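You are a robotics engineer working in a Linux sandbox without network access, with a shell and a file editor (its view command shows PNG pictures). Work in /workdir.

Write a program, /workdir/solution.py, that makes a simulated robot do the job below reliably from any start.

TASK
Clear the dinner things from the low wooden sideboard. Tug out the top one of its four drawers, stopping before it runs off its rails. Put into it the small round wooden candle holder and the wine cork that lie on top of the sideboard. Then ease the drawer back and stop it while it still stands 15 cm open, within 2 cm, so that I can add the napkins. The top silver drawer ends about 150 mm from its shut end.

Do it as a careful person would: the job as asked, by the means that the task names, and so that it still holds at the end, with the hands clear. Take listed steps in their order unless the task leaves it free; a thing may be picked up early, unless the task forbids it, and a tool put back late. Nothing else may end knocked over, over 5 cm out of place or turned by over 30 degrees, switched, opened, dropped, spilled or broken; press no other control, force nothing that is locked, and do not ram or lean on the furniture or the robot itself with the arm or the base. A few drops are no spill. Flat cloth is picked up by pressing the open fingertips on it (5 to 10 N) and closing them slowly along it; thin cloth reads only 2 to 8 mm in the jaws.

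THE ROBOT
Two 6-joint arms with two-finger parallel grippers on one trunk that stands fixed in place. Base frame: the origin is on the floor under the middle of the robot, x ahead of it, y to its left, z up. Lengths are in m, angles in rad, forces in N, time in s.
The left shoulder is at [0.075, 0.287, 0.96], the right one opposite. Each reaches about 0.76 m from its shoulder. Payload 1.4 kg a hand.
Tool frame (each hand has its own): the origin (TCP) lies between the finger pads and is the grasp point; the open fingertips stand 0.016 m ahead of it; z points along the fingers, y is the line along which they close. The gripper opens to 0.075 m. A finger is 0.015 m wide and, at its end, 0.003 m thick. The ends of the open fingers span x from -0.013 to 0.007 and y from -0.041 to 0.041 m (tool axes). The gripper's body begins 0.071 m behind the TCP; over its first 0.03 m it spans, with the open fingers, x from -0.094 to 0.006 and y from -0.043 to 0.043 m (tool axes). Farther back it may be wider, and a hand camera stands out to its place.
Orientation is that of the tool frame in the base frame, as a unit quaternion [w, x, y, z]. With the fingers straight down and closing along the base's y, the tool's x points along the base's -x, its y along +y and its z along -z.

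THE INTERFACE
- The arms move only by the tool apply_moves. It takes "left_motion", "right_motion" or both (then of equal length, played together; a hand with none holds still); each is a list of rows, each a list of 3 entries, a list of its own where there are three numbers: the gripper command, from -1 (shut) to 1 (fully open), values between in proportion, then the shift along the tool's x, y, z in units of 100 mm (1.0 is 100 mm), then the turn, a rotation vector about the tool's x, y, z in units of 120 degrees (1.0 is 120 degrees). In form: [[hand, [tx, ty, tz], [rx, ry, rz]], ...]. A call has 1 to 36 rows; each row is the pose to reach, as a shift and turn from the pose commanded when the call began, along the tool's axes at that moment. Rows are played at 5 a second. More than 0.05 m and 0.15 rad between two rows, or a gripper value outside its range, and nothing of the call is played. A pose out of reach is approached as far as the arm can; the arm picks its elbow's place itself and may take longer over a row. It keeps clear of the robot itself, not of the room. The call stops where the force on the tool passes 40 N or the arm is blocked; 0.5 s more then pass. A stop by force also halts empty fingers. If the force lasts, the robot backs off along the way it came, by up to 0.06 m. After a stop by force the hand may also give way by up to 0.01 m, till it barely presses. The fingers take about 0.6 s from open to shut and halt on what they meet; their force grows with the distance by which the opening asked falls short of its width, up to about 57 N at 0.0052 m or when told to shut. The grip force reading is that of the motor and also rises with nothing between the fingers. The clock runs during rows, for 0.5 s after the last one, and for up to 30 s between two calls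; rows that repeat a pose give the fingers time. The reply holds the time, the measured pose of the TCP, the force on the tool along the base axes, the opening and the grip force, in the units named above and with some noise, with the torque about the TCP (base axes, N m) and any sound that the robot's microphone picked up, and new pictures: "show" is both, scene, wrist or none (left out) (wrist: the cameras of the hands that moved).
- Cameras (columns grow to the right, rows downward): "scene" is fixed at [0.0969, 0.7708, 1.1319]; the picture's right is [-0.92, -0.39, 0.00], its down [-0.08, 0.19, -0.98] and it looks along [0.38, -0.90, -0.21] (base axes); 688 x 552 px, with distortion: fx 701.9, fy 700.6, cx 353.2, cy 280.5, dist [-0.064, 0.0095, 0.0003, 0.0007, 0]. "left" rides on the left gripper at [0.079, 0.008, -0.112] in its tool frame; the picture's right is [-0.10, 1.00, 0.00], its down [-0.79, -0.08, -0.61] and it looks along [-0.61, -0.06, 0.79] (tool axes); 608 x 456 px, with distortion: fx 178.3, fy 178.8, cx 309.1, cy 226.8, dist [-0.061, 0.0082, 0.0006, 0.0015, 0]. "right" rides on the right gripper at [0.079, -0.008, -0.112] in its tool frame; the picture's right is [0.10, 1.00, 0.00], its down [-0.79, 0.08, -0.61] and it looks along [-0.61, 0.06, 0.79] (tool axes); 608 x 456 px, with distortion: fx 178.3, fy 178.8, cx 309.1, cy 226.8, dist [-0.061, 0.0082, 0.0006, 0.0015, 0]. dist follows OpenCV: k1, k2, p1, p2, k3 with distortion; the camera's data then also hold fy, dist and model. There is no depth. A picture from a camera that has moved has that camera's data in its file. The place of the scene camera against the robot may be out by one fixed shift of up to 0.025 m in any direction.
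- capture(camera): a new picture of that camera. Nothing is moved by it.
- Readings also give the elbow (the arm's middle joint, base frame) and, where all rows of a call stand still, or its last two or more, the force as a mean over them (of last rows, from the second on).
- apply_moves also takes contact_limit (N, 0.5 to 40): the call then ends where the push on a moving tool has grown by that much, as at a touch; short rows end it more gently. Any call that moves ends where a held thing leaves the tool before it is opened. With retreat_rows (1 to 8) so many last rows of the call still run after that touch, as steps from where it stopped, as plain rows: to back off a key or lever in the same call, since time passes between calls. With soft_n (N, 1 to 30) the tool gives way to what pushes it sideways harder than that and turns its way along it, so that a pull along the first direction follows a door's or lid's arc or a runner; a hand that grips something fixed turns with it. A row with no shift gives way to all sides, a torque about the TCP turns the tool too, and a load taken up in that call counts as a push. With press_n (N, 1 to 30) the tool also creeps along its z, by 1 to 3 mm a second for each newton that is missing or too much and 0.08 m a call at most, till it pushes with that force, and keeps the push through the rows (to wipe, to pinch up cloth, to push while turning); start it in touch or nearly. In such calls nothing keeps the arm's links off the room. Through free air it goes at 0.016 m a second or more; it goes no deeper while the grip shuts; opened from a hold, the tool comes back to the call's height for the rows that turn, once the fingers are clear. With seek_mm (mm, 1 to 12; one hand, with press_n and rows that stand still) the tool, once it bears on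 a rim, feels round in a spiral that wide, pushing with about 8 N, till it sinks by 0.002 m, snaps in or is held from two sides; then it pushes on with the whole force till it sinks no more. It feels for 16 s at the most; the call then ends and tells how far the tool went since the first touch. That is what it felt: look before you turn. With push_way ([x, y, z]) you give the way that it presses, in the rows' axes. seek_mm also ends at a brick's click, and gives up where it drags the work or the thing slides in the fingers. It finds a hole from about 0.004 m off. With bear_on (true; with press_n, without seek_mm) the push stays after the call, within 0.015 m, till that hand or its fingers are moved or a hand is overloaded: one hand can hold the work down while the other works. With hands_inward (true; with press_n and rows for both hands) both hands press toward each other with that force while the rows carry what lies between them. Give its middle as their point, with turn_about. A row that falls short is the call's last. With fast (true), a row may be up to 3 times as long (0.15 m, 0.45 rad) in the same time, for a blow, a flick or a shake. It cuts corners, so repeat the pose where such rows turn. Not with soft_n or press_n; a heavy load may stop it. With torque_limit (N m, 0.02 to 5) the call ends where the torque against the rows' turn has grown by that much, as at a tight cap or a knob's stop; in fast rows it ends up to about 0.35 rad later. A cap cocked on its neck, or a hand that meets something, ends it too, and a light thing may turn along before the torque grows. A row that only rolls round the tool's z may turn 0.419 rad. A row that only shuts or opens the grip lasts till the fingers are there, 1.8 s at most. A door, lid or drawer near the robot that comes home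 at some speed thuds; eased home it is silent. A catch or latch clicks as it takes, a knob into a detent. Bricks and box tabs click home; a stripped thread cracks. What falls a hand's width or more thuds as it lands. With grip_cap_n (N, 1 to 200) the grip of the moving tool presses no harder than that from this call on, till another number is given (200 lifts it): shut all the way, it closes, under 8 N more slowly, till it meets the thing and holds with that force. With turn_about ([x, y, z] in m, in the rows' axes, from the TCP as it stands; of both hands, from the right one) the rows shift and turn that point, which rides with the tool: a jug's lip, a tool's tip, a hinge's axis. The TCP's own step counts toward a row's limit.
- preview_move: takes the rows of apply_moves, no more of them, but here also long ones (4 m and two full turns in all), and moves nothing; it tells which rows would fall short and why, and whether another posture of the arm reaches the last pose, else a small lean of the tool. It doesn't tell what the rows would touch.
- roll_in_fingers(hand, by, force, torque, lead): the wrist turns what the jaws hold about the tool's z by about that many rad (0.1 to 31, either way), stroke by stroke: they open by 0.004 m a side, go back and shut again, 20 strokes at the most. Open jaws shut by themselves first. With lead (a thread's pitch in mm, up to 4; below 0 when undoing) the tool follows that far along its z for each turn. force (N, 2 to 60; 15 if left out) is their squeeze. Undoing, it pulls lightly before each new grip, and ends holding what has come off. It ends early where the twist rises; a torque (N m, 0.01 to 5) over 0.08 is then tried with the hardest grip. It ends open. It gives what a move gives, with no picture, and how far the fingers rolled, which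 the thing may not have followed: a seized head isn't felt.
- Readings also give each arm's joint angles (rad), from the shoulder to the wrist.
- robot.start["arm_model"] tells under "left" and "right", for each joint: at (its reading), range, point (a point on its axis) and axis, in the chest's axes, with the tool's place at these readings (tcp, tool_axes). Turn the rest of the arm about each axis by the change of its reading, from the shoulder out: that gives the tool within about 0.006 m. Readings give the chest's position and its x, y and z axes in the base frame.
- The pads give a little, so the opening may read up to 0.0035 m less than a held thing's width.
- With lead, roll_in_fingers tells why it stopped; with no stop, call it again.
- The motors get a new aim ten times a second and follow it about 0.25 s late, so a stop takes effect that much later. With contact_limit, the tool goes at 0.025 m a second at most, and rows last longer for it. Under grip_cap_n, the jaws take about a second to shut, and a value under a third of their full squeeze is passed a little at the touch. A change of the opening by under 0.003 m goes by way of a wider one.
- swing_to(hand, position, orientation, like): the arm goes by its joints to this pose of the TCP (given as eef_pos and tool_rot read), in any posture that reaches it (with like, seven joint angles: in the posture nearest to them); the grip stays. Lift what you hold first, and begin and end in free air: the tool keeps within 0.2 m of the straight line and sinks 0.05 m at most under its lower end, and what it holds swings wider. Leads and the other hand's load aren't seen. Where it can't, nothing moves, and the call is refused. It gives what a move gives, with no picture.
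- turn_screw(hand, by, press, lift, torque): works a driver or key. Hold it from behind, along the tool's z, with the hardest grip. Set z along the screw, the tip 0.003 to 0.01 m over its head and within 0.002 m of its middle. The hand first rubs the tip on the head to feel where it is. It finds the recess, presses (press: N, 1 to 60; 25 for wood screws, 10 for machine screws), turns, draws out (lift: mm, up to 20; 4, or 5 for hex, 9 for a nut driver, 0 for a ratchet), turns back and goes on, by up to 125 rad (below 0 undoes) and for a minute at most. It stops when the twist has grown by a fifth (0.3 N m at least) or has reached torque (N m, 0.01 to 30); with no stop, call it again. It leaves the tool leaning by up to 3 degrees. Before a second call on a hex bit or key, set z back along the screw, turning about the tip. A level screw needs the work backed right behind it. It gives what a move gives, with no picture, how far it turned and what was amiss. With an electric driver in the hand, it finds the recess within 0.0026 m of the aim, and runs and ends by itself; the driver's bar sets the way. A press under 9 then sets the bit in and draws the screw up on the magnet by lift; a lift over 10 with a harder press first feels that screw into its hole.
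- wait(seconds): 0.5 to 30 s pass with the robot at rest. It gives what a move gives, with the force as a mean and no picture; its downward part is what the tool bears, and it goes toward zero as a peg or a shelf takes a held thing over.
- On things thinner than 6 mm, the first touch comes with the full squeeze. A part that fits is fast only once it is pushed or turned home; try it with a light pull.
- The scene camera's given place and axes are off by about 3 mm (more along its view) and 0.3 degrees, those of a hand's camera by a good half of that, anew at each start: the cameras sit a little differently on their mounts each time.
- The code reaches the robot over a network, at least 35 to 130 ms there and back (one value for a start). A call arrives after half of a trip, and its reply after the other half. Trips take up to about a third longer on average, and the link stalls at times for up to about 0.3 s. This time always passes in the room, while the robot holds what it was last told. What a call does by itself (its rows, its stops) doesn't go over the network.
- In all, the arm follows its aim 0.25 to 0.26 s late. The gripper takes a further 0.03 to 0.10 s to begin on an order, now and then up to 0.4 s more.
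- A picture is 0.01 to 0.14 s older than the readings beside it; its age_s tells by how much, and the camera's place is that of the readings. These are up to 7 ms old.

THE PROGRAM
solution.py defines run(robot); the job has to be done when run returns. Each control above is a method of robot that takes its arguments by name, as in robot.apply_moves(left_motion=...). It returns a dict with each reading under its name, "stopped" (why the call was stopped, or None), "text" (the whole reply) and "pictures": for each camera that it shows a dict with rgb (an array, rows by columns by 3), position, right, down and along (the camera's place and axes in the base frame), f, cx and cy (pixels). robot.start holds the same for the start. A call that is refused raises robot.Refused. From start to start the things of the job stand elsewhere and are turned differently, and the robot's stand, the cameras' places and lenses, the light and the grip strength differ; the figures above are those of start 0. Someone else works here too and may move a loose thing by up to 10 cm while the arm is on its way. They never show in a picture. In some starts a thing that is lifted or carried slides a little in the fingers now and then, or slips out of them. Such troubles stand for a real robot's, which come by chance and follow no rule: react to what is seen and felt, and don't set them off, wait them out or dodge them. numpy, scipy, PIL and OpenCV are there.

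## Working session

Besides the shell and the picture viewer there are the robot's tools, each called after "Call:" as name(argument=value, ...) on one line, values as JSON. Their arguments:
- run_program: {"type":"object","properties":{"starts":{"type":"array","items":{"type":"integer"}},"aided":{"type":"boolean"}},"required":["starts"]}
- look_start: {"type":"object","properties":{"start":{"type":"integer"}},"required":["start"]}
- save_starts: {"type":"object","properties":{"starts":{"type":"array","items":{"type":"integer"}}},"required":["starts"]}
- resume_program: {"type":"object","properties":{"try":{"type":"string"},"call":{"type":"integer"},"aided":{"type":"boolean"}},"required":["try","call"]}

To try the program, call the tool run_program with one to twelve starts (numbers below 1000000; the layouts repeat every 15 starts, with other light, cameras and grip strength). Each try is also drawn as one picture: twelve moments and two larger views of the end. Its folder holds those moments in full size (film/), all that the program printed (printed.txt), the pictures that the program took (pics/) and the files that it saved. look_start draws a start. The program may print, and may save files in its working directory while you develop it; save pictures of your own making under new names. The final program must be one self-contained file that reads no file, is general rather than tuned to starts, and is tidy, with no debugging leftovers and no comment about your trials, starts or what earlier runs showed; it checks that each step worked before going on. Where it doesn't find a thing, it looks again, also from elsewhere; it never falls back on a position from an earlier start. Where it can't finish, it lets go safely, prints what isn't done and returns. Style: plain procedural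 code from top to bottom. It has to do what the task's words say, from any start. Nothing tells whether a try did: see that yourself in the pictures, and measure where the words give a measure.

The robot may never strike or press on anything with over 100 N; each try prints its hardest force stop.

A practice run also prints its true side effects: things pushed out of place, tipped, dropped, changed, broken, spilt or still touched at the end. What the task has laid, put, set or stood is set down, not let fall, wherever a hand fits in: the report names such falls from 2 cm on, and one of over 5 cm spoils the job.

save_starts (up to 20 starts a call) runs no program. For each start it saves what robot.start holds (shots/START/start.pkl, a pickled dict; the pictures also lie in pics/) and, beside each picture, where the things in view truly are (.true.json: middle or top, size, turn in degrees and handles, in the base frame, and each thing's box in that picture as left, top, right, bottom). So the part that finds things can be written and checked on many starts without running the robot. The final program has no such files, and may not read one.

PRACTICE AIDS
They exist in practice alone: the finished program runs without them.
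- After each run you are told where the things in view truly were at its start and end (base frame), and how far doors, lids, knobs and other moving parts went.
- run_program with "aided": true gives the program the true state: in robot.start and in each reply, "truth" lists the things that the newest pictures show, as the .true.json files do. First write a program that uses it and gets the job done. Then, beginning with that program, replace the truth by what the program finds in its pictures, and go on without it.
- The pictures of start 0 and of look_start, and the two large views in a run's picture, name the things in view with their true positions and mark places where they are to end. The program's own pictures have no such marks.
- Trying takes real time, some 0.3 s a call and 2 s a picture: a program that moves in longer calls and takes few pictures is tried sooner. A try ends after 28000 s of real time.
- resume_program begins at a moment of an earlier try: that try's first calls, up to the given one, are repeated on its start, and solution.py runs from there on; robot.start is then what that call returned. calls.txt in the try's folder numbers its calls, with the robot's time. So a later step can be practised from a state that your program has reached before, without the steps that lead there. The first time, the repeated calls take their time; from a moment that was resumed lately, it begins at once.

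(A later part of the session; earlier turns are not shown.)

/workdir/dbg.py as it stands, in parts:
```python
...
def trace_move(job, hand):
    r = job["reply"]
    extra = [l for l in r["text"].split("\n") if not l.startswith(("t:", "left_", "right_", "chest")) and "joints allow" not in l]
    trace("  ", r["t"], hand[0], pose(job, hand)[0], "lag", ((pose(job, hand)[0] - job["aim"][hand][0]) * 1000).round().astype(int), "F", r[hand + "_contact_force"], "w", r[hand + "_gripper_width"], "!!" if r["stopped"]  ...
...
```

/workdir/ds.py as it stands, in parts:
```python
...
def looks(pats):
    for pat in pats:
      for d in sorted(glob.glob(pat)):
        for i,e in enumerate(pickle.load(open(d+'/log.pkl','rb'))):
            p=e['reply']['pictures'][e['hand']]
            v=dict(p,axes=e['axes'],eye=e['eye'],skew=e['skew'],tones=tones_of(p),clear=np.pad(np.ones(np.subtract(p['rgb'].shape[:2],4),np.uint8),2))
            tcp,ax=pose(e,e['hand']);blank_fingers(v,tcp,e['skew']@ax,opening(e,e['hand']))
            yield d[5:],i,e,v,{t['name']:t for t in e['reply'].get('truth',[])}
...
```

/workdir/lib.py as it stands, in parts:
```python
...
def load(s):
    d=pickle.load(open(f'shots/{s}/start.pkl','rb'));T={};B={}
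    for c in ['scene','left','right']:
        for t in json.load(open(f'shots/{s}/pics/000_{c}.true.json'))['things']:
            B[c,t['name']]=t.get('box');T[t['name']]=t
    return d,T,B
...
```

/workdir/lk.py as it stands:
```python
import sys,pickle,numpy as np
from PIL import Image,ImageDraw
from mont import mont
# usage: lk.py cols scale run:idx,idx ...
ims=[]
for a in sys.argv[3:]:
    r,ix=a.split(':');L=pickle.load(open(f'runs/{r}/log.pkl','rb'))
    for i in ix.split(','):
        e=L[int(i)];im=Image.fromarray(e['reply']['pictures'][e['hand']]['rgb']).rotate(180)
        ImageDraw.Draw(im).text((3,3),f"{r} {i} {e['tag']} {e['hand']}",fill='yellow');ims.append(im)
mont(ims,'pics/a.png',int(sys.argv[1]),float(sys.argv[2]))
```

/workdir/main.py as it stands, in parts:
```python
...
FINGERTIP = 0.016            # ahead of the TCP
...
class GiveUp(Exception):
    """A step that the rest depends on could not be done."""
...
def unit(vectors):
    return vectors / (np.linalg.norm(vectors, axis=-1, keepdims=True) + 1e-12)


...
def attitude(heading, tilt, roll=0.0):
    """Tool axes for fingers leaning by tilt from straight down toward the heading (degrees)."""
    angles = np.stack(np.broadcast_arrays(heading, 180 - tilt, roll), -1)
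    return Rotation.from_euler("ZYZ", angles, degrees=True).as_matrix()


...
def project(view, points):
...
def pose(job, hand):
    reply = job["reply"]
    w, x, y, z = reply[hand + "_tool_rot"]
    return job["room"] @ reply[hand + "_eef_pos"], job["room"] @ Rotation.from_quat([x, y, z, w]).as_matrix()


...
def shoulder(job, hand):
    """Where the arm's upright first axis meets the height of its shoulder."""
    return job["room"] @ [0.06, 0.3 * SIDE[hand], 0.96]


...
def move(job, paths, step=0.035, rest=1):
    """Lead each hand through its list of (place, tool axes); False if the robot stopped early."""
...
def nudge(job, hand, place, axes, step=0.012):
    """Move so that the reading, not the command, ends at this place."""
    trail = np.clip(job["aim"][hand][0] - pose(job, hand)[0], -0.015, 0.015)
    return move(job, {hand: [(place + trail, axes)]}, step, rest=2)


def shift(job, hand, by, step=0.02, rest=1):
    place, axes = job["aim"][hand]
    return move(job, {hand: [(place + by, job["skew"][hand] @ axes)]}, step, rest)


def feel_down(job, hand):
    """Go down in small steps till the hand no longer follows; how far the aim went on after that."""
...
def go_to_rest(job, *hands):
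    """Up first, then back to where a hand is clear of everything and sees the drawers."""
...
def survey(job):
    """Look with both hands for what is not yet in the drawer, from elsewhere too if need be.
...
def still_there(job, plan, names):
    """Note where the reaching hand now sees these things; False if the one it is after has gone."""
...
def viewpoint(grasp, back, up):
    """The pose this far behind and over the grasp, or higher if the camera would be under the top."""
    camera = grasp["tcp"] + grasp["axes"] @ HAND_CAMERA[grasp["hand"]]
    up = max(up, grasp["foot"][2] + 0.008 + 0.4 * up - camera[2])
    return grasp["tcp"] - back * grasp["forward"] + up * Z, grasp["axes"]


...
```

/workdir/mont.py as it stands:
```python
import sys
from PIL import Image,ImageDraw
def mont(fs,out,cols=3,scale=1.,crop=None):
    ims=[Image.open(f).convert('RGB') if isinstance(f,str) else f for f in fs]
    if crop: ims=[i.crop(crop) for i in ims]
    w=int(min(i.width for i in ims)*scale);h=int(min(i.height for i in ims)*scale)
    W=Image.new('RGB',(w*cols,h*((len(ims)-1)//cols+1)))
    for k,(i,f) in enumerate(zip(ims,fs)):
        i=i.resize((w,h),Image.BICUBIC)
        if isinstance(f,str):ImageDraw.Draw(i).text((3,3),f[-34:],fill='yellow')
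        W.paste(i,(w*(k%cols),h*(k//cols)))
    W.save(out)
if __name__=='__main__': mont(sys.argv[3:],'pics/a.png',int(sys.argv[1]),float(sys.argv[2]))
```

```bash
cd /workdir && grep -B6 -A5 '!!' runs/014_start68/log.txt | cut -c1-260; grep -E "^look" runs/014_start68/log.txt | sed -n 19,30p; python lk.py 3 0.75 014_start68:20,21,22,23,24 010_start42:6
```

```text
seen close right candle holder 1.325 [ 0.829 -0.098  0.839]  true [ 0.83  -0.111  0.838] 0
plan left candle holder cost 1345.5 swing -5 tilt 80 roll 5 tip 0.013 past 0.003 cam -0.062 spare -0.095
plan right candle holder cost 522.4 swing 0 tilt 68 roll -5 tip 0.013 past 0.003 cam -0.028 spare -0.031
touch right candle holder cost 11.3 swing -15 tilt 70 roll 90 past -0.3 spare -0.000
   236.7 r [ 0.813 -0.096  0.931] lag [ 6  2 55] F [-7.8 -2.3  3.3] w 0.002  
   237.8 r [ 0.812 -0.097  0.91 ] lag [ 5  2 39] F [-30.6  -8.    7.4] w 0.002  
   238.6 r [ 0.809 -0.098  0.878] lag [0 0 0] F [ 5.5  1.6 -3.1] w 0.003 !! stopped in row 1 (right hand): the force on the tool passed its limit at 40 N (the readings are from after the stop); the commanded pose is now the measured one stops so far: 1, the ha
   240.1 r [ 0.809 -0.098  0.929] lag [-1  0  1] F [-3.2 -0.7 -1.2] w 0.003 !!  stops so far: 1, the hardest at 40 N
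look 29 still_there right [0.3 3.5 0.4]
seen close right candle holder 1.515 [ 0.829 -0.095  0.844]  true [ 0.831 -0.111  0.838] 0
   243.1 r [ 0.771 -0.107  0.982] lag [ 0  0 -6] F [15.   3.4 -0.8] w 0.003 !!  stops so far: 1, the hardest at 40 N
plan left candle holder cost 1325.6 swing -5 tilt 80 roll 5 tip 0.013 past 0.003 cam -0.062 spare -0.093
plan right candle holder cost 528.5 swing 0 tilt 68 roll -5 tip 0.013 past 0.003 cam -0.028 spare -0.032
touch left candle holder cost 606.3 swing 10 tilt 70 roll -90 past -0.6 spare -0.076
touch right candle holder cost 11.7 swing -15 tilt 70 roll 90 past -0.6 spare 0.005
plan left candle holder cost 1325.6 swing -5 tilt 80 roll 5 tip 0.013 past 0.003 cam -0.062 spare -0.093
plan right candle holder cost 528.5 swing 0 tilt 68 roll -5 tip 0.013 past 0.003 cam -0.028 spare -0.032
touch left candle holder cost 606.3 swing 10 tilt 70 roll -90 past -0.6 spare -0.076
touch right candle holder cost 11.7 swing -15 tilt 70 roll 90 past -0.6 spare 0.005
   245.3 r [ 0.792 -0.101  0.93 ] lag [ 0  0 22] F [-12.7  -3.7   1.1] w 0.003 !!  stops so far: 1, the hardest at 40 N
look 30 still_there right [0.4 3.4 0.4]
seen close right candle holder 1.571 [ 0.815 -0.091  0.849]  true [ 0.831 -0.111  0.838] 0
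plan left candle holder cost 1111.9 swing 0 tilt 80 roll -5 tip 0.013 past 0.003 cam -0.059 spare -0.079
plan right candle holder cost 355.6 swing 0 tilt 80 roll 5 tip 0.013 past 0.003 cam -0.054 spare 0.001
touch right candle holder cost 4.4 swing -15 tilt 70 roll 90 past 0.0 spare 0.005
   248.5 r [ 0.802 -0.094  0.902] lag [ 3 -2 28] F [-8.5 -3.3  0.8] w 0.003 !!  stops so far: 1, the hardest at 40 N
   249.6 r [ 0.803 -0.094  0.899] lag [ 3 -2 30] F [-10.2  -2.8   2.9] w 0.003 !!  stops so far: 1, the hardest at 40 N
   250.8 r [ 0.803 -0.094  0.892] lag [ 3 -2 28] F [-9.7 -2.8  2. ] w 0.003 !!  stops so far: 1, the hardest at 40 N
   251.9 r [ 0.804 -0.093  0.889] lag [ 4 -1 30] F [-10.5  -3.1   1.7] w 0.003 !!  stops so far: 1, the hardest at 40 N
   253.0 r [ 0.803 -0.092  0.882] lag [ 3 -1 28] F [-6.4 -0.8  1. ] w 0.003 !!  stops so far: 1, the hardest at 40 N
   254.2 r [ 0.802 -0.093  0.88 ] lag [ 3 -1 30] F [-5.4 -2.   2.6] w 0.003 !!  stops so far: 1, the hardest at 40 N
   255.3 r [ 0.803 -0.092  0.876] lag [ 3  0 31] F [ 0.8 -0.3  1.1] w 0.003 !!  stops so far: 1, the hardest at 40 N
   256.5 r [ 0.804 -0.092  0.875] lag [ 5  0 35] F [-12.   -3.6   3.1] w 0.003 !!  stops so far: 1, the hardest at 40 N
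   257.6 r [ 0.806 -0.092  0.874] lag [ 6  0 40] F [-9.  -2.9  2.9] w 0.003 !!  stops so far: 1, the hardest at 40 N
   260.8 r [ 0.74  -0.11   0.862] lag [ 8  0 27] F [ 6.7  1.1 -0.8] w 0.003 !!  stops so far: 1, the hardest at 40 N
   262.3 r [ 0.735 -0.111  0.898] lag [ 2 -1 13] F [ 5.1  1.9 -2. ] w 0.003 !!  stops so far: 1, the hardest at 40 N
look 31 still_there right [0.5 3.5 0.3]
seen close right candle holder 1.69 [ 0.817 -0.094  0.843]  true [ 0.829 -0.111  0.838] 0
   265.3 r [ 0.696 -0.122  0.957] lag [ 3 -1 13] F [ 4.8  2.1 -2.1] w 0.003 !!  stops so far: 1, the hardest at 40 N
plan left candle holder cost 1164.3 swing 0 tilt 80 roll -5 tip 0.013 past 0.003 cam -0.060 spare -0.083
plan right candle holder cost 433.0 swing -5 tilt 78 roll 5 tip 0.013 past 0.003 cam -0.049 spare -0.004
touch left candle holder cost 486.7 swing 10 tilt 70 roll -90 past -0.6 spare -0.066
touch right candle holder cost 5.1 swing -15 tilt 70 roll 90 past 0.0 spare 0.004
plan left candle holder cost 1164.3 swing 0 tilt 80 roll -5 tip 0.013 past 0.003 cam -0.060 spare -0.083
plan right candle holder cost 433.0 swing -5 tilt 78 roll 5 tip 0.013 past 0.003 cam -0.049 spare -0.004
touch left candle holder cost 486.7 swing 10 tilt 70 roll -90 past -0.6 spare -0.066
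touch right candle holder cost 5.1 swing -15 tilt 70 roll 90 past 0.0 spare 0.004
   267.3 r [ 0.792 -0.096  0.927] lag [-1  0 20] F [-15.6  -4.3   1.5] w 0.003 !!  stops so far: 1, the hardest at 40 N
look 32 still_there right [0.5 3.3 0.2]
seen close right candle holder 1.471 [ 0.82  -0.097  0.843]  true [ 0.829 -0.111  0.838] 0
plan left candle holder cost 1212.1 swing 5 tilt 80 roll -5 tip 0.013 past 0.003 cam -0.059 spare -0.087
plan right candle holder cost 462.2 swing -5 tilt 80 roll 5 tip 0.013 past 0.003 cam -0.054 spare -0.003
touch right candle holder cost 6.2 swing -15 tilt 68 roll 90 past -0.3 spare 0.006
   270.7 r [ 0.8   -0.097  0.9  ] lag [ 2  2 30] F [-10.9  -3.2   1.6] w 0.003 !!  stops so far: 1, the hardest at 40 N
   271.9 r [ 0.8   -0.098  0.893] lag [ 2  2 29] F [ 5.7  1.7 -0.6] w 0.003 !!  stops so far: 1, the hardest at 40 N
   273.0 r [ 0.8   -0.098  0.886] lag [ 2  1 26] F [-9.2 -3.3  1.8] w 0.003 !!  stops so far: 1, the hardest at 40 N
   274.1 r [ 0.801 -0.098  0.881] lag [ 3  1 27] F [ 7.8  2.6 -0.9] w 0.003 !!  stops so far: 1, the hardest at 40 N
   275.3 r [ 0.801 -0.098  0.877] lag [ 3  1 28] F [-5.2 -0.6  1.8] w 0.003 !!  stops so far: 1, the hardest at 40 N
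   276.4 r [ 0.801 -0.098  0.876] lag [ 3  1 31] F [-8.8 -2.   2.6] w 0.003 !!  stops so far: 1, the hardest at 40 N
   277.6 r [ 0.802 -0.098  0.875] lag [ 4  1 36] F [-8.8 -0.9  2.4] w 0.003 !!  stops so far: 1, the hardest at 40 N
   278.7 r [ 0.804 -0.098  0.875] lag [ 6  2 41] F [2.8 0.3 1.7] w 0.003 !!  stops so far: 1, the hardest at 40 N
   281.9 r [ 0.737 -0.116  0.858] lag [ 6  1 24] F [ 9.4  3.  -2.8] w 0.003 !!  stops so far: 1, the hardest at 40 N
   283.4 r [ 0.733 -0.117  0.896] lag [ 2  0 12] F [ 3.2  0.9 -2.5] w 0.003 !!  stops so far: 1, the hardest at 40 N
look 33 still_there right [0.  3.3 0.2]
seen close right candle holder 1.678 [ 0.82 -0.1   0.84]  true [ 0.827 -0.112  0.838] 0
   286.4 r [ 0.695 -0.128  0.956] lag [ 3  0 12] F [ 5.3  1.9 -2. ] w 0.003 !!  stops so far: 1, the hardest at 40 N
plan left candle holder cost 1242.3 swing 5 tilt 80 roll -5 tip 0.013 past 0.003 cam -0.059 spare -0.089
plan right candle holder cost 465.7 swing -5 tilt 80 roll 5 tip 0.013 past 0.003 cam -0.055 spare -0.003
touch left candle holder cost 545.3 swing 10 tilt 70 roll -90 past -0.6 spare -0.071
touch right candle holder cost 6.2 swing -15 tilt 68 roll 90 past -0.3 spare 0.006
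plan left candle holder cost 1242.3 swing 5 tilt 80 roll -5 tip 0.013 past 0.003 cam -0.059 spare -0.089
plan right candle holder cost 465.7 swing -5 tilt 80 roll 5 tip 0.013 past 0.003 cam -0.055 spare -0.003
touch left candle holder cost 545.3 swing 10 tilt 70 roll -90 past -0.6 spare -0.071
touch right candle holder cost 6.2 swing -15 tilt 68 roll 90 past -0.3 spare 0.006
   288.2 r [ 0.788 -0.104  0.924] lag [-2  0 19] F [-15.   -3.7   0. ] w 0.003 !!  stops so far: 1, the hardest at 40 N
look 34 still_there right [ 0.1  3.2 -0. ]
seen close right candle holder 1.61 [ 0.817 -0.099  0.844]  true [ 0.827 -0.112  0.838] 0
plan left candle holder cost 1191.1 swing 0 tilt 80 roll -5 tip 0.013 past 0.003 cam -0.060 spare -0.085
plan right candle holder cost 356.2 swing -5 tilt 80 roll 5 tip 0.013 past 0.003 cam -0.054 spare 0.000
touch right candle holder cost 4.4 swing -15 tilt 70 roll 90 past 0.0 spare 0.005
   291.7 r [ 0.804 -0.098  0.896] lag [ 1  2 27] F [-3.6 -1.1 -0.6] w 0.003 !!  stops so far: 1, the hardest at 40 N
   292.9 r [ 0.806 -0.099  0.895] lag [ 3  1 31] F [0.4 0.9 0.9] w 0.003 !!  stops so far: 1, the hardest at 40 N
   294.0 r [ 0.806 -0.098  0.89 ] lag [ 3  1 31] F [-7.9 -1.1  2.3] w 0.003 !!  stops so far: 1, the hardest at 40 N
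   295.1 r [ 0.806 -0.098  0.886] lag [ 3  1 31] F [-9.  -2.7  3.2] w 0.003 !!  stops so far: 1, the hardest at 40 N
   296.3 r [ 0.806 -0.098  0.876] lag [ 3  2 27] F [1.2 0.7 0.1] w 0.003 !!  stops so far: 1, the hardest at 40 N
   297.4 r [ 0.807 -0.098  0.875] lag [ 4  2 31] F [-0.8  0.4  1. ] w 0.003 !!  stops so far: 1, the hardest at 40 N
   298.6 r [ 0.807 -0.098  0.875] lag [ 5  2 36] F [4.9 1.2 0.1] w 0.003 !!  stops so far: 1, the hardest at 40 N
   301.7 r [ 0.741 -0.116  0.861] lag [ 6  2 21] F [ 8.3  2.2 -2.4] w 0.003 !!  stops so far: 1, the hardest at 40 N
   303.3 r [ 0.737 -0.117  0.902] lag [ 2  1 13] F [ 4.7  0.6 -2.3] w 0.003 !!  stops so far: 1, the hardest at 40 N
look 35 still_there right [0.1 3.2 0.3]
seen close right candle holder 1.693 [ 0.812 -0.098  0.84 ]  true [ 0.826 -0.112  0.838] 0
   306.2 r [ 0.697 -0.127  0.961] lag [ 0  1 12] F [ 6.7  1.7 -1.4] w 0.003 !!  stops so far: 1, the hardest at 40 N
plan left candle holder cost 1124.1 swing 0 tilt 78 roll -5 tip 0.013 past 0.003 cam -0.054 spare -0.083
plan right candle holder cost 316.5 swing -5 tilt 78 roll 0 tip 0.013 past 0.003 cam -0.048 spare 0.001
touch left candle holder cost 461.9 swing 10 tilt 70 roll -90 past -0.6 spare -0.063
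touch right candle holder cost 3.2 swing -15 tilt 68 roll 90 past 0.0 spare 0.007
plan left candle holder cost 1124.1 swing 0 tilt 78 roll -5 tip 0.013 past 0.003 cam -0.054 spare -0.083
plan right candle holder cost 316.5 swing -5 tilt 78 roll 0 tip 0.013 past 0.003 cam -0.048 spare 0.001
touch left candle holder cost 461.9 swing 10 tilt 70 roll -90 past -0.6 spare -0.063
touch right candle holder cost 3.2 swing -15 tilt 68 roll 90 past 0.0 spare 0.007
   308.1 r [ 0.787 -0.103  0.928] lag [-1 -2 23] F [-14.1  -3.9   0.4] w 0.003 !!  stops so far: 1, the hardest at 40 N
look 36 still_there right [0.2 3.4 0.3]
seen close right candle holder 1.587 [ 0.811 -0.094  0.848]  true [ 0.826 -0.112  0.838] 0
plan left candle holder cost 1079.9 swing 0 tilt 78 roll -5 tip 0.013 past 0.003 cam -0.054 spare -0.079
plan right candle holder cost 315.9 swing -5 tilt 78 roll -5 tip 0.013 past 0.003 cam -0.047 spare 0.001
touch right candle holder cost 3.2 swing -15 tilt 68 roll 90 past 0.0 spare 0.007
   311.5 r [ 0.799 -0.095  0.905] lag [ 3 -3 30] F [10.1  3.1 -0.6] w 0.003 !!  stops so far: 1, the hardest at 40 N
   312.6 r [ 0.798 -0.094  0.899] lag [ 2 -2 29] F [-4.2 -1.4  1.5] w 0.003 !!  stops so far: 1, the hardest at 40 N
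   313.8 r [ 0.798 -0.095  0.889] lag [ 2 -2 25] F [-9.2 -2.4  2. ] w 0.003 !!  stops so far: 1, the hardest at 40 N
   314.9 r [ 0.799 -0.094  0.891] lag [ 3 -2 31] F [0.6 0.  1.8] w 0.003 !!  stops so far: 1, the hardest at 40 N
   316.1 r [ 0.798 -0.094  0.882] lag [ 2 -2 27] F [-8.2 -2.3  1.7] w 0.003 !!  stops so far: 1, the hardest at 40 N
   317.2 r [ 0.798 -0.094  0.876] lag [ 2 -2 26] F [-9.2 -3.3  2. ] w 0.003 !!  stops so far: 1, the hardest at 40 N
   318.3 r [ 0.799 -0.094  0.876] lag [ 3 -2 31] F [-2.9 -1.2  2.1] w 0.003 !!  stops so far: 1, the hardest at 40 N
   319.5 r [ 0.801 -0.094  0.876] lag [ 5 -2 36] F [-0.4 -0.4  1.4] w 0.003 !!  stops so far: 1, the hardest at 40 N
   322.6 r [ 0.733 -0.112  0.857] lag [ 4 -1 17] F [ 6.5  1.9 -2.3] w 0.003 !!  stops so far: 1, the hardest at 40 N
   324.2 r [ 0.731 -0.113  0.901] lag [ 2 -2 11] F [ 6.3  1.7 -2.1] w 0.003 !!  stops so far: 1, the hardest at 40 N
look 37 still_there right [0.2 3.3 0.2]
seen close right candle holder 1.56 [ 0.814 -0.097  0.843]  true [ 0.824 -0.113  0.838] 0
   327.2 r [ 0.692 -0.124  0.965] lag [ 2 -3 15] F [ 5.3  1.1 -1.4] w 0.003 !!  stops so far: 1, the hardest at 40 N
plan left candle holder cost 1131.1 swing 0 tilt 80 roll -5 tip 0.013 past 0.003 cam -0.059 spare -0.081
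plan right candle holder cost 325.8 swing -5 tilt 78 roll 5 tip 0.013 past 0.003 cam -0.049 spare 0.000
touch left candle holder cost 467.3 swing 10 tilt 70 roll -90 past -0.6 spare -0.064
touch right candle holder cost 3.6 swing -15 tilt 68 roll 90 past 0.0 spare 0.006
plan left candle holder cost 1131.1 swing 0 tilt 80 roll -5 tip 0.013 past 0.003 cam -0.059 spare -0.081
plan right candle holder cost 325.8 swing -5 tilt 78 roll 5 tip 0.013 past 0.003 cam -0.049 spare 0.000
touch left candle holder cost 467.3 swing 10 tilt 70 roll -90 past -0.6 spare -0.064
touch right candle holder cost 3.6 swing -15 tilt 68 roll 90 past 0.0 spare 0.006
   329.0 r [ 0.788 -0.101  0.927] lag [-2 -1 20] F [-6.4 -0.7 -0.9] w 0.003 !!  stops so far: 1, the hardest at 40 N
look 38 still_there right [0.4 3.4 0.3]
seen close right candle holder 1.416 [ 0.813 -0.099  0.846]  true [ 0.824 -0.113  0.838] 0
plan left candle holder cost 1134.6 swing 0 tilt 80 roll -5 tip 0.013 past 0.003 cam -0.059 spare -0.081
plan right candle holder cost 316.5 swing -5 tilt 78 roll 0 tip 0.013 past 0.003 cam -0.048 spare 0.001
touch right candle holder cost 3.2 swing -15 tilt 68 roll 90 past 0.0 spare 0.007
   332.4 r [ 0.799 -0.098  0.898] lag [ 0  0 25] F [-13.1  -3.    0.8] w 0.003 !!  stops so far: 1, the hardest at 40 N
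   333.5 r [ 0.801 -0.098  0.899] lag [ 2  1 32] F [-10.6  -2.5   2.2] w 0.003 !!  stops so far: 1, the hardest at 40 N
   334.7 r [ 0.802 -0.097  0.892] lag [ 3  1 30] F [-11.5  -2.9   1.6] w 0.003 !!  stops so far: 1, the hardest at 40 N
   335.8 r [ 0.802 -0.097  0.887] lag [ 3  1 30] F [-9.  -2.   1.7] w 0.003 !!  stops so far: 1, the hardest at 40 N
   336.9 r [ 0.802 -0.097  0.881] lag [ 3  1 29] F [3.  1.7 1.5] w 0.003 !!  stops so far: 1, the hardest at 40 N
   338.1 r [ 0.803 -0.097  0.876] lag [ 3  1 29] F [0.1 0.3 1.2] w 0.003 !!  stops so far: 1, the hardest at 40 N
   339.2 r [ 0.803 -0.097  0.875] lag [ 4  1 33] F [-13.   -3.5   2.5] w 0.003 !!  stops so far: 1, the hardest at 40 N
   340.4 r [ 0.804 -0.097  0.875] lag [ 5  2 38] F [-12.5  -4.5   3.8] w 0.003 !!  stops so far: 1, the hardest at 40 N
   343.5 r [ 0.736 -0.115  0.857] lag [ 4  1 20] F [ 5.7  1.6 -1.4] w 0.003 !!  stops so far: 1, the hardest at 40 N
   345.1 r [ 0.734 -0.117  0.9  ] lag [ 2  0 12] F [ 9.   2.9 -3. ] w 0.003 !!  stops so far: 1, the hardest at 40 N
look 39 still_there right [0.6 3.3 0.2]
seen close right candle holder 1.567 [ 0.814 -0.099  0.842]  true [ 0.824 -0.113  0.838] 0
   348.0 r [ 0.694 -0.126  0.96 ] lag [ 1  0 13] F [ 4.7  1.6 -1.7] w 0.003 !!  stops so far: 1, the hardest at 40 N
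   351.6 r [ 0.301 -0.259  1.045] lag [-1 -2  5] F [-1.   0.7 -2.7] w 0.003 !!  stops so far: 1, the hardest at 40 N
   355.3 l [0.32  0.045 0.815] lag [ 0 -3  4] F [-1.3  1.4  2. ] w 0.04 !!  stops so far: 1, the hardest at 40 N
look 40 grip_bar left [ 1.2  0.2 -2.8]
bar [0.349 0.055 0.756] guess [0.345 0.048 0.756] 0.69
   358.6 l [0.341 0.057 0.778] lag [ 2 -1  3] F [-1.2 -0.5  2.1] w 0.04 !!  stops so far: 1, the hardest at 40 N
   360.1 l [0.344 0.058 0.756] lag [-2  2  3] F [-2.4  1.3  2.5] w 0.04 !!  stops so far: 1, the hardest at 40 N
   361.9 l [0.347 0.057 0.756] lag [0 2 4] F [-1.6  3.1  2.2] w 0.012 !!  stops so far: 1, the hardest at 40 N
   365.2 l [0.447 0.059 0.754] lag [-11   2  -2] F [-4.5  2.   3.5] w 0.012 !!  stops so far: 1, the hardest at 40 N
   366.8 l [0.457 0.059 0.754] lag [-11   2  -2] F [-6.1  2.1  3.1] w 0.012 !!  stops so far: 1, the hardest at 40 N
   368.1 l [0.457 0.059 0.754] lag [0 0 0] F [ 2.  -1.1  0. ] w 0.012 !!  stops so far: 1, the hardest at 40 N
   369.9 l [0.457 0.059 0.754] lag [0 0 0] F [ 0.3 -2.4 -0.8] w 0.04 !!  stops so far: 1, the hardest at 40 N
   371.2 l [0.439 0.06  0.771] lag [ 2  1 -5] F [ 4.3 -3.8 -3.4] w 0.04 !!  stops so far: 1, the hardest at 40 N
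   372.6 l [0.377 0.058 0.84 ] lag [ 2 -1 -2] F [ 3.1 -2.5 -2. ] w 0.04 !!  stops so far: 1, the hardest at 40 N
open by reading 0.15
   376.1 l [0.298 0.264 1.037] lag [ 0  1 -3] F [-1.9 -0.9 -4.6] w 0.04 !!  stops so far: 1, the hardest at 40 N
   377.7 l [0.298 0.264 1.038] lag [ 0  1 -2] F [ 0.   0.1 -2.7] w 0.004 !!  stops so far: 1, the hardest at 40 N
   377.7 r [ 0.301 -0.259  1.046] lag [-2 -2  6] F [ 1.  -1.1 -0.2] w 0.003 !!  stops so far: 1, the hardest at 40 N
look 41 measure_drawer left [ 0.4 -0.3 -2.8]
bar [0.462 0.054 0.75 ] guess [0.459 0.053 0.75 ] 0.69
look 42 measure_drawer right [ 1.6  3.2 -1.3]
bar [0.466 0.063 0.75 ] guess [0.467 0.06  0.75 ] 0.79
open by sight [0.146 0.151]
look 18 still_there right [0.4 3.4 0.4]
look 19 still_there right [0.2 3.2 0.3]
look 20 still_there right [0.3 3.4 0.3]
look 21 still_there right [0.3 3.3 0.4]
look 22 still_there right [0.5 3.3 0.5]
look 23 still_there right [0.3 3.3 0.1]
look 24 still_there right [0.3 3.3 0.1]
look 25 still_there right [0.2 3.2 0.3]
look 26 still_there right [0.4 3.3 0.3]
look 27 still_there right [0.5 3.4 0.3]
look 28 still_there right [0.2 3.6 0.5]
look 29 still_there right [0.3 3.5 0.4]
```

View /workdir/pics/a.png

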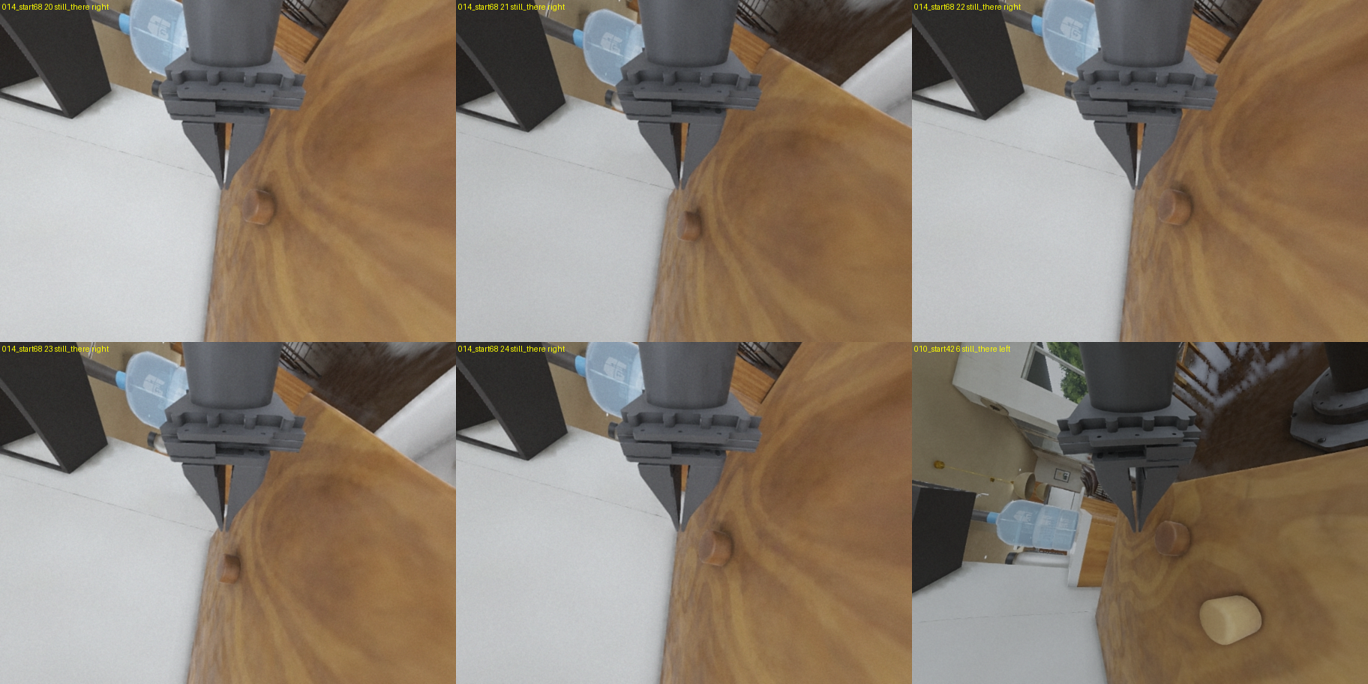

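```bash
cd /workdir && sed -i 's/and "joints allow" not in l\]/and "joints allow" not in l and not l.startswith("stops so far")]/' dbg.py; for s in 010_start31 010_start34 010_start39; do tac runs/$s/log.txt | sed '/^touch/q' | tac | grep -v ^look | head -9 | cut -c1-120 | sed -n '1p;5,9p'; done; for s in 014_start62 014_start72; do echo $s; grep -E "seen close|^touch" runs/$s/log.txt | grep cork | awk '/^seen/{print; n=1; next} n{print; n=0}' | cut -c1-130| tail -14; done; python - <<'EOF'
import pickle
s=pickle.load(open('/workdir/shots/0/start.pkl','rb'))
m=s['arm_model']['right']
print([j['range'] for j in (m['joints'] if 'joints' in m else m)])
EOF
```

```text
touch left candle holder cost 11.0 swing 15 tilt 70 roll -90 past -0.3 spare 0.000
   21.0 l [ 0.683 -0.155  0.865] lag [ 4 -1 21] F [-2.1  2.5  2.5] w 0.002  
   24.2 l [ 0.629 -0.116  0.864] lag [ 7 -3 20] F [ 5.3 -2.8 -0.4] w 0.002  
   25.8 l [ 0.624 -0.112  0.886] lag [ 2  1 -8] F [ 1.9 -1.3 -1.5] w 0.002  
seen close left candle holder 2.026 [ 0.64  -0.124  0.831]  true [ 0.634 -0.119  0.838] 0
   27.5 l [ 0.591 -0.089  0.947] lag [ 2  0 -6] F [ 3.  -2.6 -2.5] w 0.002  
touch left candle holder cost 2.3 swing -10 tilt 68 roll 90 past 0.3 spare 0.007
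   22.5 l [ 0.707 -0.089  0.858] lag [ 2  1 10] F [ 5.4 -3.1 -0.2] w 0.003  
   23.7 l [ 0.708 -0.09   0.855] lag [ 2  1 12] F [-4.   2.   1.7] w 0.003  
   24.8 l [ 0.709 -0.09   0.854] lag [ 3  0 17] F [ 2.5 -0.1  1.7] w 0.003  
   26.1 l [ 0.709 -0.091  0.853] lag [ 4 -1 21] F [-12.4   8.2   4.9] w 0.003  
   29.2 l [ 0.656 -0.058  0.852] lag [10 -3 20] F [ 4.5 -2.5  0.4] w 0.003  
touch left candle holder cost 0.0 swing -20 tilt 56 roll 90 past 0.3 spare 0.015
   22.1 l [ 0.702 -0.037  0.862] lag [ 2  2 11] F [-2.4  0.4  1.1] w 0.001  
   23.2 l [ 0.703 -0.038  0.86 ] lag [ 2  1 14] F [-2.1  1.5  1.9] w 0.001  
   24.4 l [ 0.704 -0.039  0.86 ] lag [ 4  0 19] F [-0.2  0.   2. ] w 0.001  
   27.5 l [ 0.65  -0.01   0.858] lag [11 -5 18] F [ 6.5 -2.7  0.2] w 0.001  
   29.1 l [ 0.637 -0.004  0.876] lag [ -2   2 -14] F [ 0.6 -0.1 -2.8] w 0.001  
014_start62
seen close left wine cork 2.498 [0.761 0.073 0.815]  true [0.753 0.069 0.845] 0
touch left wine cork cost 7.8 swing -15 tilt 70 roll 90 past -0.3 spare 0.004
seen close left wine cork 1.737 [0.805 0.062 0.817] lying [0.607 0.794 0.   ] true [0.795 0.056 0.837] 90
touch left wine cork cost 12.7 swing -15 tilt 70 roll 90 past -0.3 spare -0.001
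seen close left wine cork 1.387 [0.812 0.055 0.814] lying [0.5   0.866 0.   ] true [0.797 0.054 0.837] 90
touch left wine cork cost 125.8 swing -15 tilt 70 roll 90 past -0.6 spare -0.007
seen close left wine cork 1.527 [0.808 0.06  0.817] lying [0.559 0.829 0.   ] true [0.797 0.054 0.837] 90
touch left wine cork cost 15.9 swing -15 tilt 70 roll 90 past -0.6 spare -0.000
seen close left wine cork 1.478 [0.813 0.052 0.813] lying [0.499 0.866 0.   ] true [0.798 0.054 0.837] 90
touch left wine cork cost 130.2 swing -15 tilt 70 roll 90 past -0.6 spare -0.009
seen close left wine cork 1.715 [0.809 0.058 0.817] lying [0.526 0.851 0.   ] true [0.798 0.054 0.837] 90
touch left wine cork cost 20.2 swing -15 tilt 70 roll 90 past -0.6 spare -0.003
seen close left wine cork 1.56 [0.838 0.039 0.814] lying [0.483 0.876 0.   ] true [0.825 0.038 0.837] 90
touch left wine cork cost 247.4 swing -15 tilt 70 roll 90 past -0.6 spare -0.036
014_start72
touch left wine cork cost 1.7 swing -15 tilt 66 roll 90 past 0.3 spare 0.007
seen close left wine cork 2.078 [0.76  0.015 0.832] lying [0.946 0.323 0.   ] true [0.763 0.001 0.837] 90
seen close left wine cork 1.946 [0.769 0.006 0.83 ] lying [0.956 0.295 0.   ] true [0.763 0.001 0.837] 90
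touch left wine cork cost 2.4 swing -15 tilt 68 roll 90 past 0.3 spare 0.007
seen close left wine cork 2.115 [0.759 0.015 0.832] lying [0.956 0.295 0.   ] true [0.763 0.001 0.837] 90
touch left wine cork cost 0.6 swing -15 tilt 62 roll 90 past 0.3 spare 0.009
seen close left wine cork 1.992 [0.758 0.014 0.83 ] lying [0.929 0.37  0.   ] true [0.761 0.006 0.837] 90
seen close left wine cork 1.949 [0.769 0.011 0.829] lying [0.929 0.37  0.   ] true [0.761 0.006 0.837] 90
touch left wine cork cost 1.8 swing -15 tilt 66 roll 90 past 0.3 spare 0.006
seen close left wine cork 2.001 [0.759 0.02  0.832] lying [0.913 0.407 0.   ] true [0.761 0.006 0.837] 90
seen close left wine cork 1.944 [0.784 0.008 0.829] lying [0.853 0.521 0.   ] true [0.761 0.006 0.837] 90
touch left wine cork cost 7.9 swing -15 tilt 70 roll 90 past -0.3 spare 0.004
seen close left wine cork 2.303 [0.758 0.02  0.832] lying [0.94  0.342 0.   ] true [0.761 0.006 0.837] 90
seen close left wine cork 1.947 [0.79  0.007 0.828] lying [0.81  0.587 0.   ] true [0.761 0.006 0.837] 90Traceback (most recent call last):
  File "<stdin>", line 4, in <module>
TypeError: string indices must be integers, not 'str'
```

```bash
cd /workdir && cat > t30.py <<'EOF'
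from ds import *
from mont import mont
from PIL import Image
ims=[]
for d,i,e,v,T in looks(['runs/012_start61','runs/012_start63','runs/012_start72','runs/010_start31','runs/010_start34','runs/010_start39']):
    n='candle holder'
    if n in T and (e['tag']=='seen_in_drawer' and v['eye'][2]>.9 or d.startswith('010') and i==6):
        c=np.array(T[n]['centre']);u,w=project(v,c[None]);u,w=int(u[0]),int(w[0])
        ims.append(Image.fromarray(v['rgb'][w-45:w+45,u-45:u+45]).resize((225,225),Image.BICUBIC))
mont(ims,'pics/a.png',6,1)
s=pickle.load(open('/workdir/shots/0/start.pkl','rb'))
print(str(s['arm_model']['right'])[:900])
EOF
python t30.py; grep -A9 "touch left wine cork cost 0.6" runs/014_start72/log.txt | grep -v -E "^(plan|touch)" | head -9 | cut -c1-120
```

```text
{'at': [0.51033, 0.22986, 0.0, 1.40272, 1.50884, 1.57202, 0.50649], 'range': [[-2.58309, 3.01942], [-1.53589, 2.05949], [0.0, 0.0], [0.03491, 3.05433], [-1.53589, 1.53589], [0.03491, 3.10669], [-2.05949, 2.05949]], 'point': [[0.06, -0.3, -0.0409], [0.0774, -0.2902, 0.0], [0.0774, -0.2902, 0.0], [0.1299, -0.2608, 0.2571], [0.3465, -0.1396, 0.3018], [0.381, -0.1203, 0.2278], [0.3466, -0.1396, 0.1925]], 'axis': [[0.0, 0.0, 1.0], [-0.4885, 0.8726, 0.0], [0.0, 0.0, 0.0], [-0.4885, 0.8726, 0.0], [-0.4885, 0.8726, 0.0], [-0.8726, -0.4885, -0.0002], [0.0008, -0.001, -1.0]], 'slides': [False, False, False, False, False, False, False], 'tcp': [0.3027, -0.1399, 0.0615], 'tool_axes': [[-1.0, -0.0039, -0.0008], [-0.0039, 1.0, -0.001], [0.0008, -0.001, -1.0]]}
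   195.6 l [0.752 0.021 0.873] lag [-1 -2  7] F [-9.5  4.4  1.2] w 0.002  
   196.8 l [0.753 0.021 0.87 ] lag [ 0 -2  9] F [-0.2  0.   1.4] w 0.002  
   198.1 l [0.753 0.021 0.866] lag [ 0 -2 10] F [ 8.6 -3.8  0.6] w 0.002  
   199.3 l [0.753 0.021 0.865] lag [ 0 -2 14] F [-3.5  0.4  1.6] w 0.002  
   200.5 l [0.755 0.02  0.865] lag [ 2 -3 19] F [ 3.2 -1.1  1.9] w 0.002  
   203.7 l [0.689 0.051 0.842] lag [ 1  1 -5] F [ 5.5 -1.8 -1.9] w 0.002  
   205.4 l [0.686 0.052 0.882] lag [ -2   3 -14] F [-1.1 -0.2 -4.3] w 0.002  
look 24 still_there left [2.  0.6 1.3]
seen close left wine cork 1.992 [0.758 0.014 0.83 ] lying [0.929 0.37  0.   ] true [0.761 0.006 0.837] 90
```

View /workdir/pics/a.png

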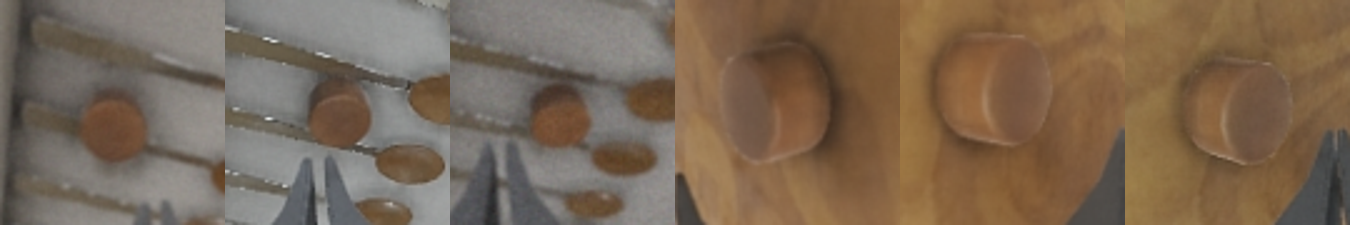

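```bash
cd /workdir && cat > x4.py <<'EOF'


def true_of(job, name):
    return np.array([t for t in job["reply"]["truth"] if t["name"] == name][0]["centre"])
def open_drawer(job):
    name, hand = "candle holder", "right"
    survey(job)
    go_to_rest(job, "left")
    sign = -1
    for tilt, roll, past, jaws, extra in ((70, 90, -.3, .003, 0), (70, 90, .3, .003, 0), (62, 90, 0, .003, 0), (70, 90, 0, .0, 0.01), (70, 60, 0, .002, 0), (70, 45, 0, .002, 0), (60, 0, 0, .01, 0), (70, -45, 0, .002, 0), (70, -90, 0, .002, 0), (62, -90, 0, .002, 0)):
        foot = job["bar"][hand] + job["on_top"][name]["foot"]
        def plan():
            foot = job["bar"][hand] + job["on_top"][name]["foot"]
            outward = foot - shoulder(job, hand); forward = unit(outward * (X + Y))
            axes = attitude(np.degrees(np.arctan2(outward[1], outward[0])) - 15 * np.sin(np.radians(roll)), tilt, roll)
            return dict(hand=hand, name=name, foot=foot, forward=forward, axes=axes, tcp=foot + .0235 * Z + past * .02 * forward - FINGERTIP * axes[:, 2])
        t = plan(); job["jaws"][hand] = jaws
        move(job, {hand: [viewpoint(t, 0.04, 0.08), viewpoint(t, 0.01, 0.035)]}, 0.03)
        still_there(job, t, [name]); a = true_of(job, name)
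        t = plan()
        nudge(job, hand, *viewpoint(t, 0, 0.012)); feel_down(job, hand)
        if extra: shift(job, hand, -extra * Z)
        p = pose(job, hand)[0]; tip = p + FINGERTIP * t["axes"][:, 2] - t["foot"]
        sign = -1 if a[0] > .7 else 1
        shift(job, hand, sign * 0.03 * t["forward"], 0.006); q = pose(job, hand)[0]
        shift(job, hand, 0.05 * Z, 0.015)
        still_there(job, t, [name]); b = true_of(job, name)
        print(tilt, roll, past, extra, "tip", tip, "hand", q - p, "thing", a[:2], (b - a)[:2])
    raise GiveUp("test")
EOF
cat main.py dbg.py x4.py > solution.py
```

```text
(no output)
```

Call:
run_program(starts=[68,38], aided=true)

```text
start 68: the program ran to its end; ended at 182 s after 146 calls; force stops 0; side effects: none; picture: runs/015_start68/film.png
truly, at the start (base frame, m): top silver drawer middle [0.786, 0.05, 0.707], slid to 0.0 (shut 0.0, open 0.31); candle holder middle [0.745, -0.118, 0.838], turned 164.0 degrees; wine cork middle [0.734, 0.215, 0.845], turned -84.0 degrees
truly, at the end (base frame, m): top silver drawer middle [0.786, 0.05, 0.707], slid to 0.0 (shut 0.0, open 0.31); candle holder middle [0.692, -0.133, 0.838], turned 161.0 degrees; wine cork middle [0.734, 0.215, 0.845], turned -84.0 degrees
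truly, parts that move: top silver drawer slides from 0 (shut) to 310 (open) mm: 0 at the start, 0 to 0 on the way, 0 at the end; third silver drawer slides from 0 (shut) to 310 (open) mm: 0 at the start, 0 to 0 on the way, 0 at the end
70 90 -0.3 0 tip [-0.002 -0.     0.012] hand [-0.029 -0.008 -0.016] thing [ 0.745 -0.118] [0.003 0.001]
70 90 0.3 0 tip [0.011 0.001 0.022] hand [-0.024 -0.007 -0.   ] thing [ 0.748 -0.117] [-0.021 -0.006]
62 90 0 0 tip [0.005 0.    0.021] hand [-0.031 -0.008 -0.023] thing [ 0.727 -0.123] [0. 0.]
70 90 0 0.01 tip [0.006 0.    0.022] hand [-0.031 -0.01  -0.019] thing [ 0.727 -0.123] [ 0.    -0.001]
70 60 0 0 tip [0.004 0.    0.03 ] hand [-0.024 -0.007 -0.   ] thing [ 0.727 -0.124] [-0.021 -0.005]
70 45 0 0 tip [0.006 0.002 0.03 ] hand [-0.024 -0.007 -0.   ] thing [ 0.706 -0.129] [-0.021 -0.005]
60 0 0 0 tip [0.005 0.003 0.029] hand [ 0.027  0.007 -0.004] thing [ 0.685 -0.134] [0.001 0.   ]
70 -45 0 0 tip [0.004 0.001 0.03 ] hand [ 0.028  0.008 -0.001] thing [ 0.686 -0.134] [0.007 0.002]
70 -90 0 0 tip [0.006 0.001 0.02 ] hand [0.028 0.008 0.   ] thing [ 0.693 -0.132] [0.02  0.005]
62 -90 0 0 tip [0.005 0.001 0.018] hand [-0.024 -0.007 -0.   ] thing [ 0.713 -0.127] [-0.021 -0.006]
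Not done: the top drawer is not left 150 mm open (test).
Not done: the candle holder is still on the sideboard.
Not done: the wine cork is still on the sideboard.

start 38: the program crashed; ended at 151 s after 120 calls; force stops 0; side effects: none; picture: runs/015_start38/film.png
truly, at the start (base frame, m): top silver drawer middle [0.786, 0.05, 0.707], slid to 0.0 (shut 0.0, open 0.31); candle holder middle [0.745, -0.118, 0.838], turned 164.0 degrees; wine cork middle [0.734, 0.215, 0.845], turned -84.0 degrees
truly, at the end (base frame, m): top silver drawer middle [0.786, 0.05, 0.707], slid to 0.0 (shut 0.0, open 0.31); candle holder middle [0.705, -0.128, 0.838], turned 161.0 degrees; wine cork middle [0.734, 0.215, 0.845], turned -84.0 degrees; third silver drawer middle [0.786, 0.05, 0.557], slid to 0.0 (shut 0.0, open 0.31)
truly, parts that move: top silver drawer slides from 0 (shut) to 310 (open) mm: 0 at the start, 0 to 0 on the way, 0 at the end; third silver drawer slides from 0 (shut) to 310 (open) mm: 0 at the start, 0 to 0 on the way, 0 at the end
70 90 -0.3 0 tip [-0.003 -0.001  0.026] hand [-0.024 -0.006 -0.   ] thing [ 0.745 -0.118] [-0.022 -0.005]
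70 90 0.3 0 tip [0.007 0.001 0.028] hand [-0.025 -0.006 -0.   ] thing [ 0.723 -0.123] [-0.025 -0.007]
62 90 0 0 tip [0.005 0.001 0.027] hand [0.029 0.008 0.   ] thing [ 0.698 -0.13 ] [0.028 0.007]
70 90 0 0.01 tip [0.004 0.002 0.027] hand [-0.024 -0.006  0.   ] thing [ 0.726 -0.123] [-0.009 -0.003]
70 60 0 0 tip [ 0.004 -0.001  0.029] hand [-0.024 -0.006  0.   ] thing [ 0.717 -0.126] [-0.022 -0.005]
70 45 0 0 tip [ 0.004 -0.     0.03 ] hand [0.029 0.009 0.001] thing [ 0.695 -0.131] [0.022 0.006]
60 0 0 0 tip [0.004 0.002 0.03 ] hand [-0.028 -0.008 -0.011] thing [ 0.717 -0.125] [0. 0.]
70 -45 0 0 tip [0.005 0.003 0.03 ] hand [-0.023 -0.007  0.   ] thing [ 0.717 -0.125] [-0.022 -0.006]
70 -90 0 0 tip [0.005 0.001 0.031] hand [0.028 0.007 0.   ] thing [ 0.695 -0.131] [0.01  0.003]
Traceback (most recent call last):
  File "solution.py", line 985, in run
    _run(robot)
    ~~~~^^^^^^^
  File "solution.py", line 948, in run
    open_drawer(job)
    ~~~~~~~~~~~^^^^^
  File "solution.py", line 999, in open_drawer
    foot = job["bar"][hand] + job["on_top"][name]["foot"]
                              ~~~~~~~~~~~~~^^^^^^
KeyError: 'candle holder'
```

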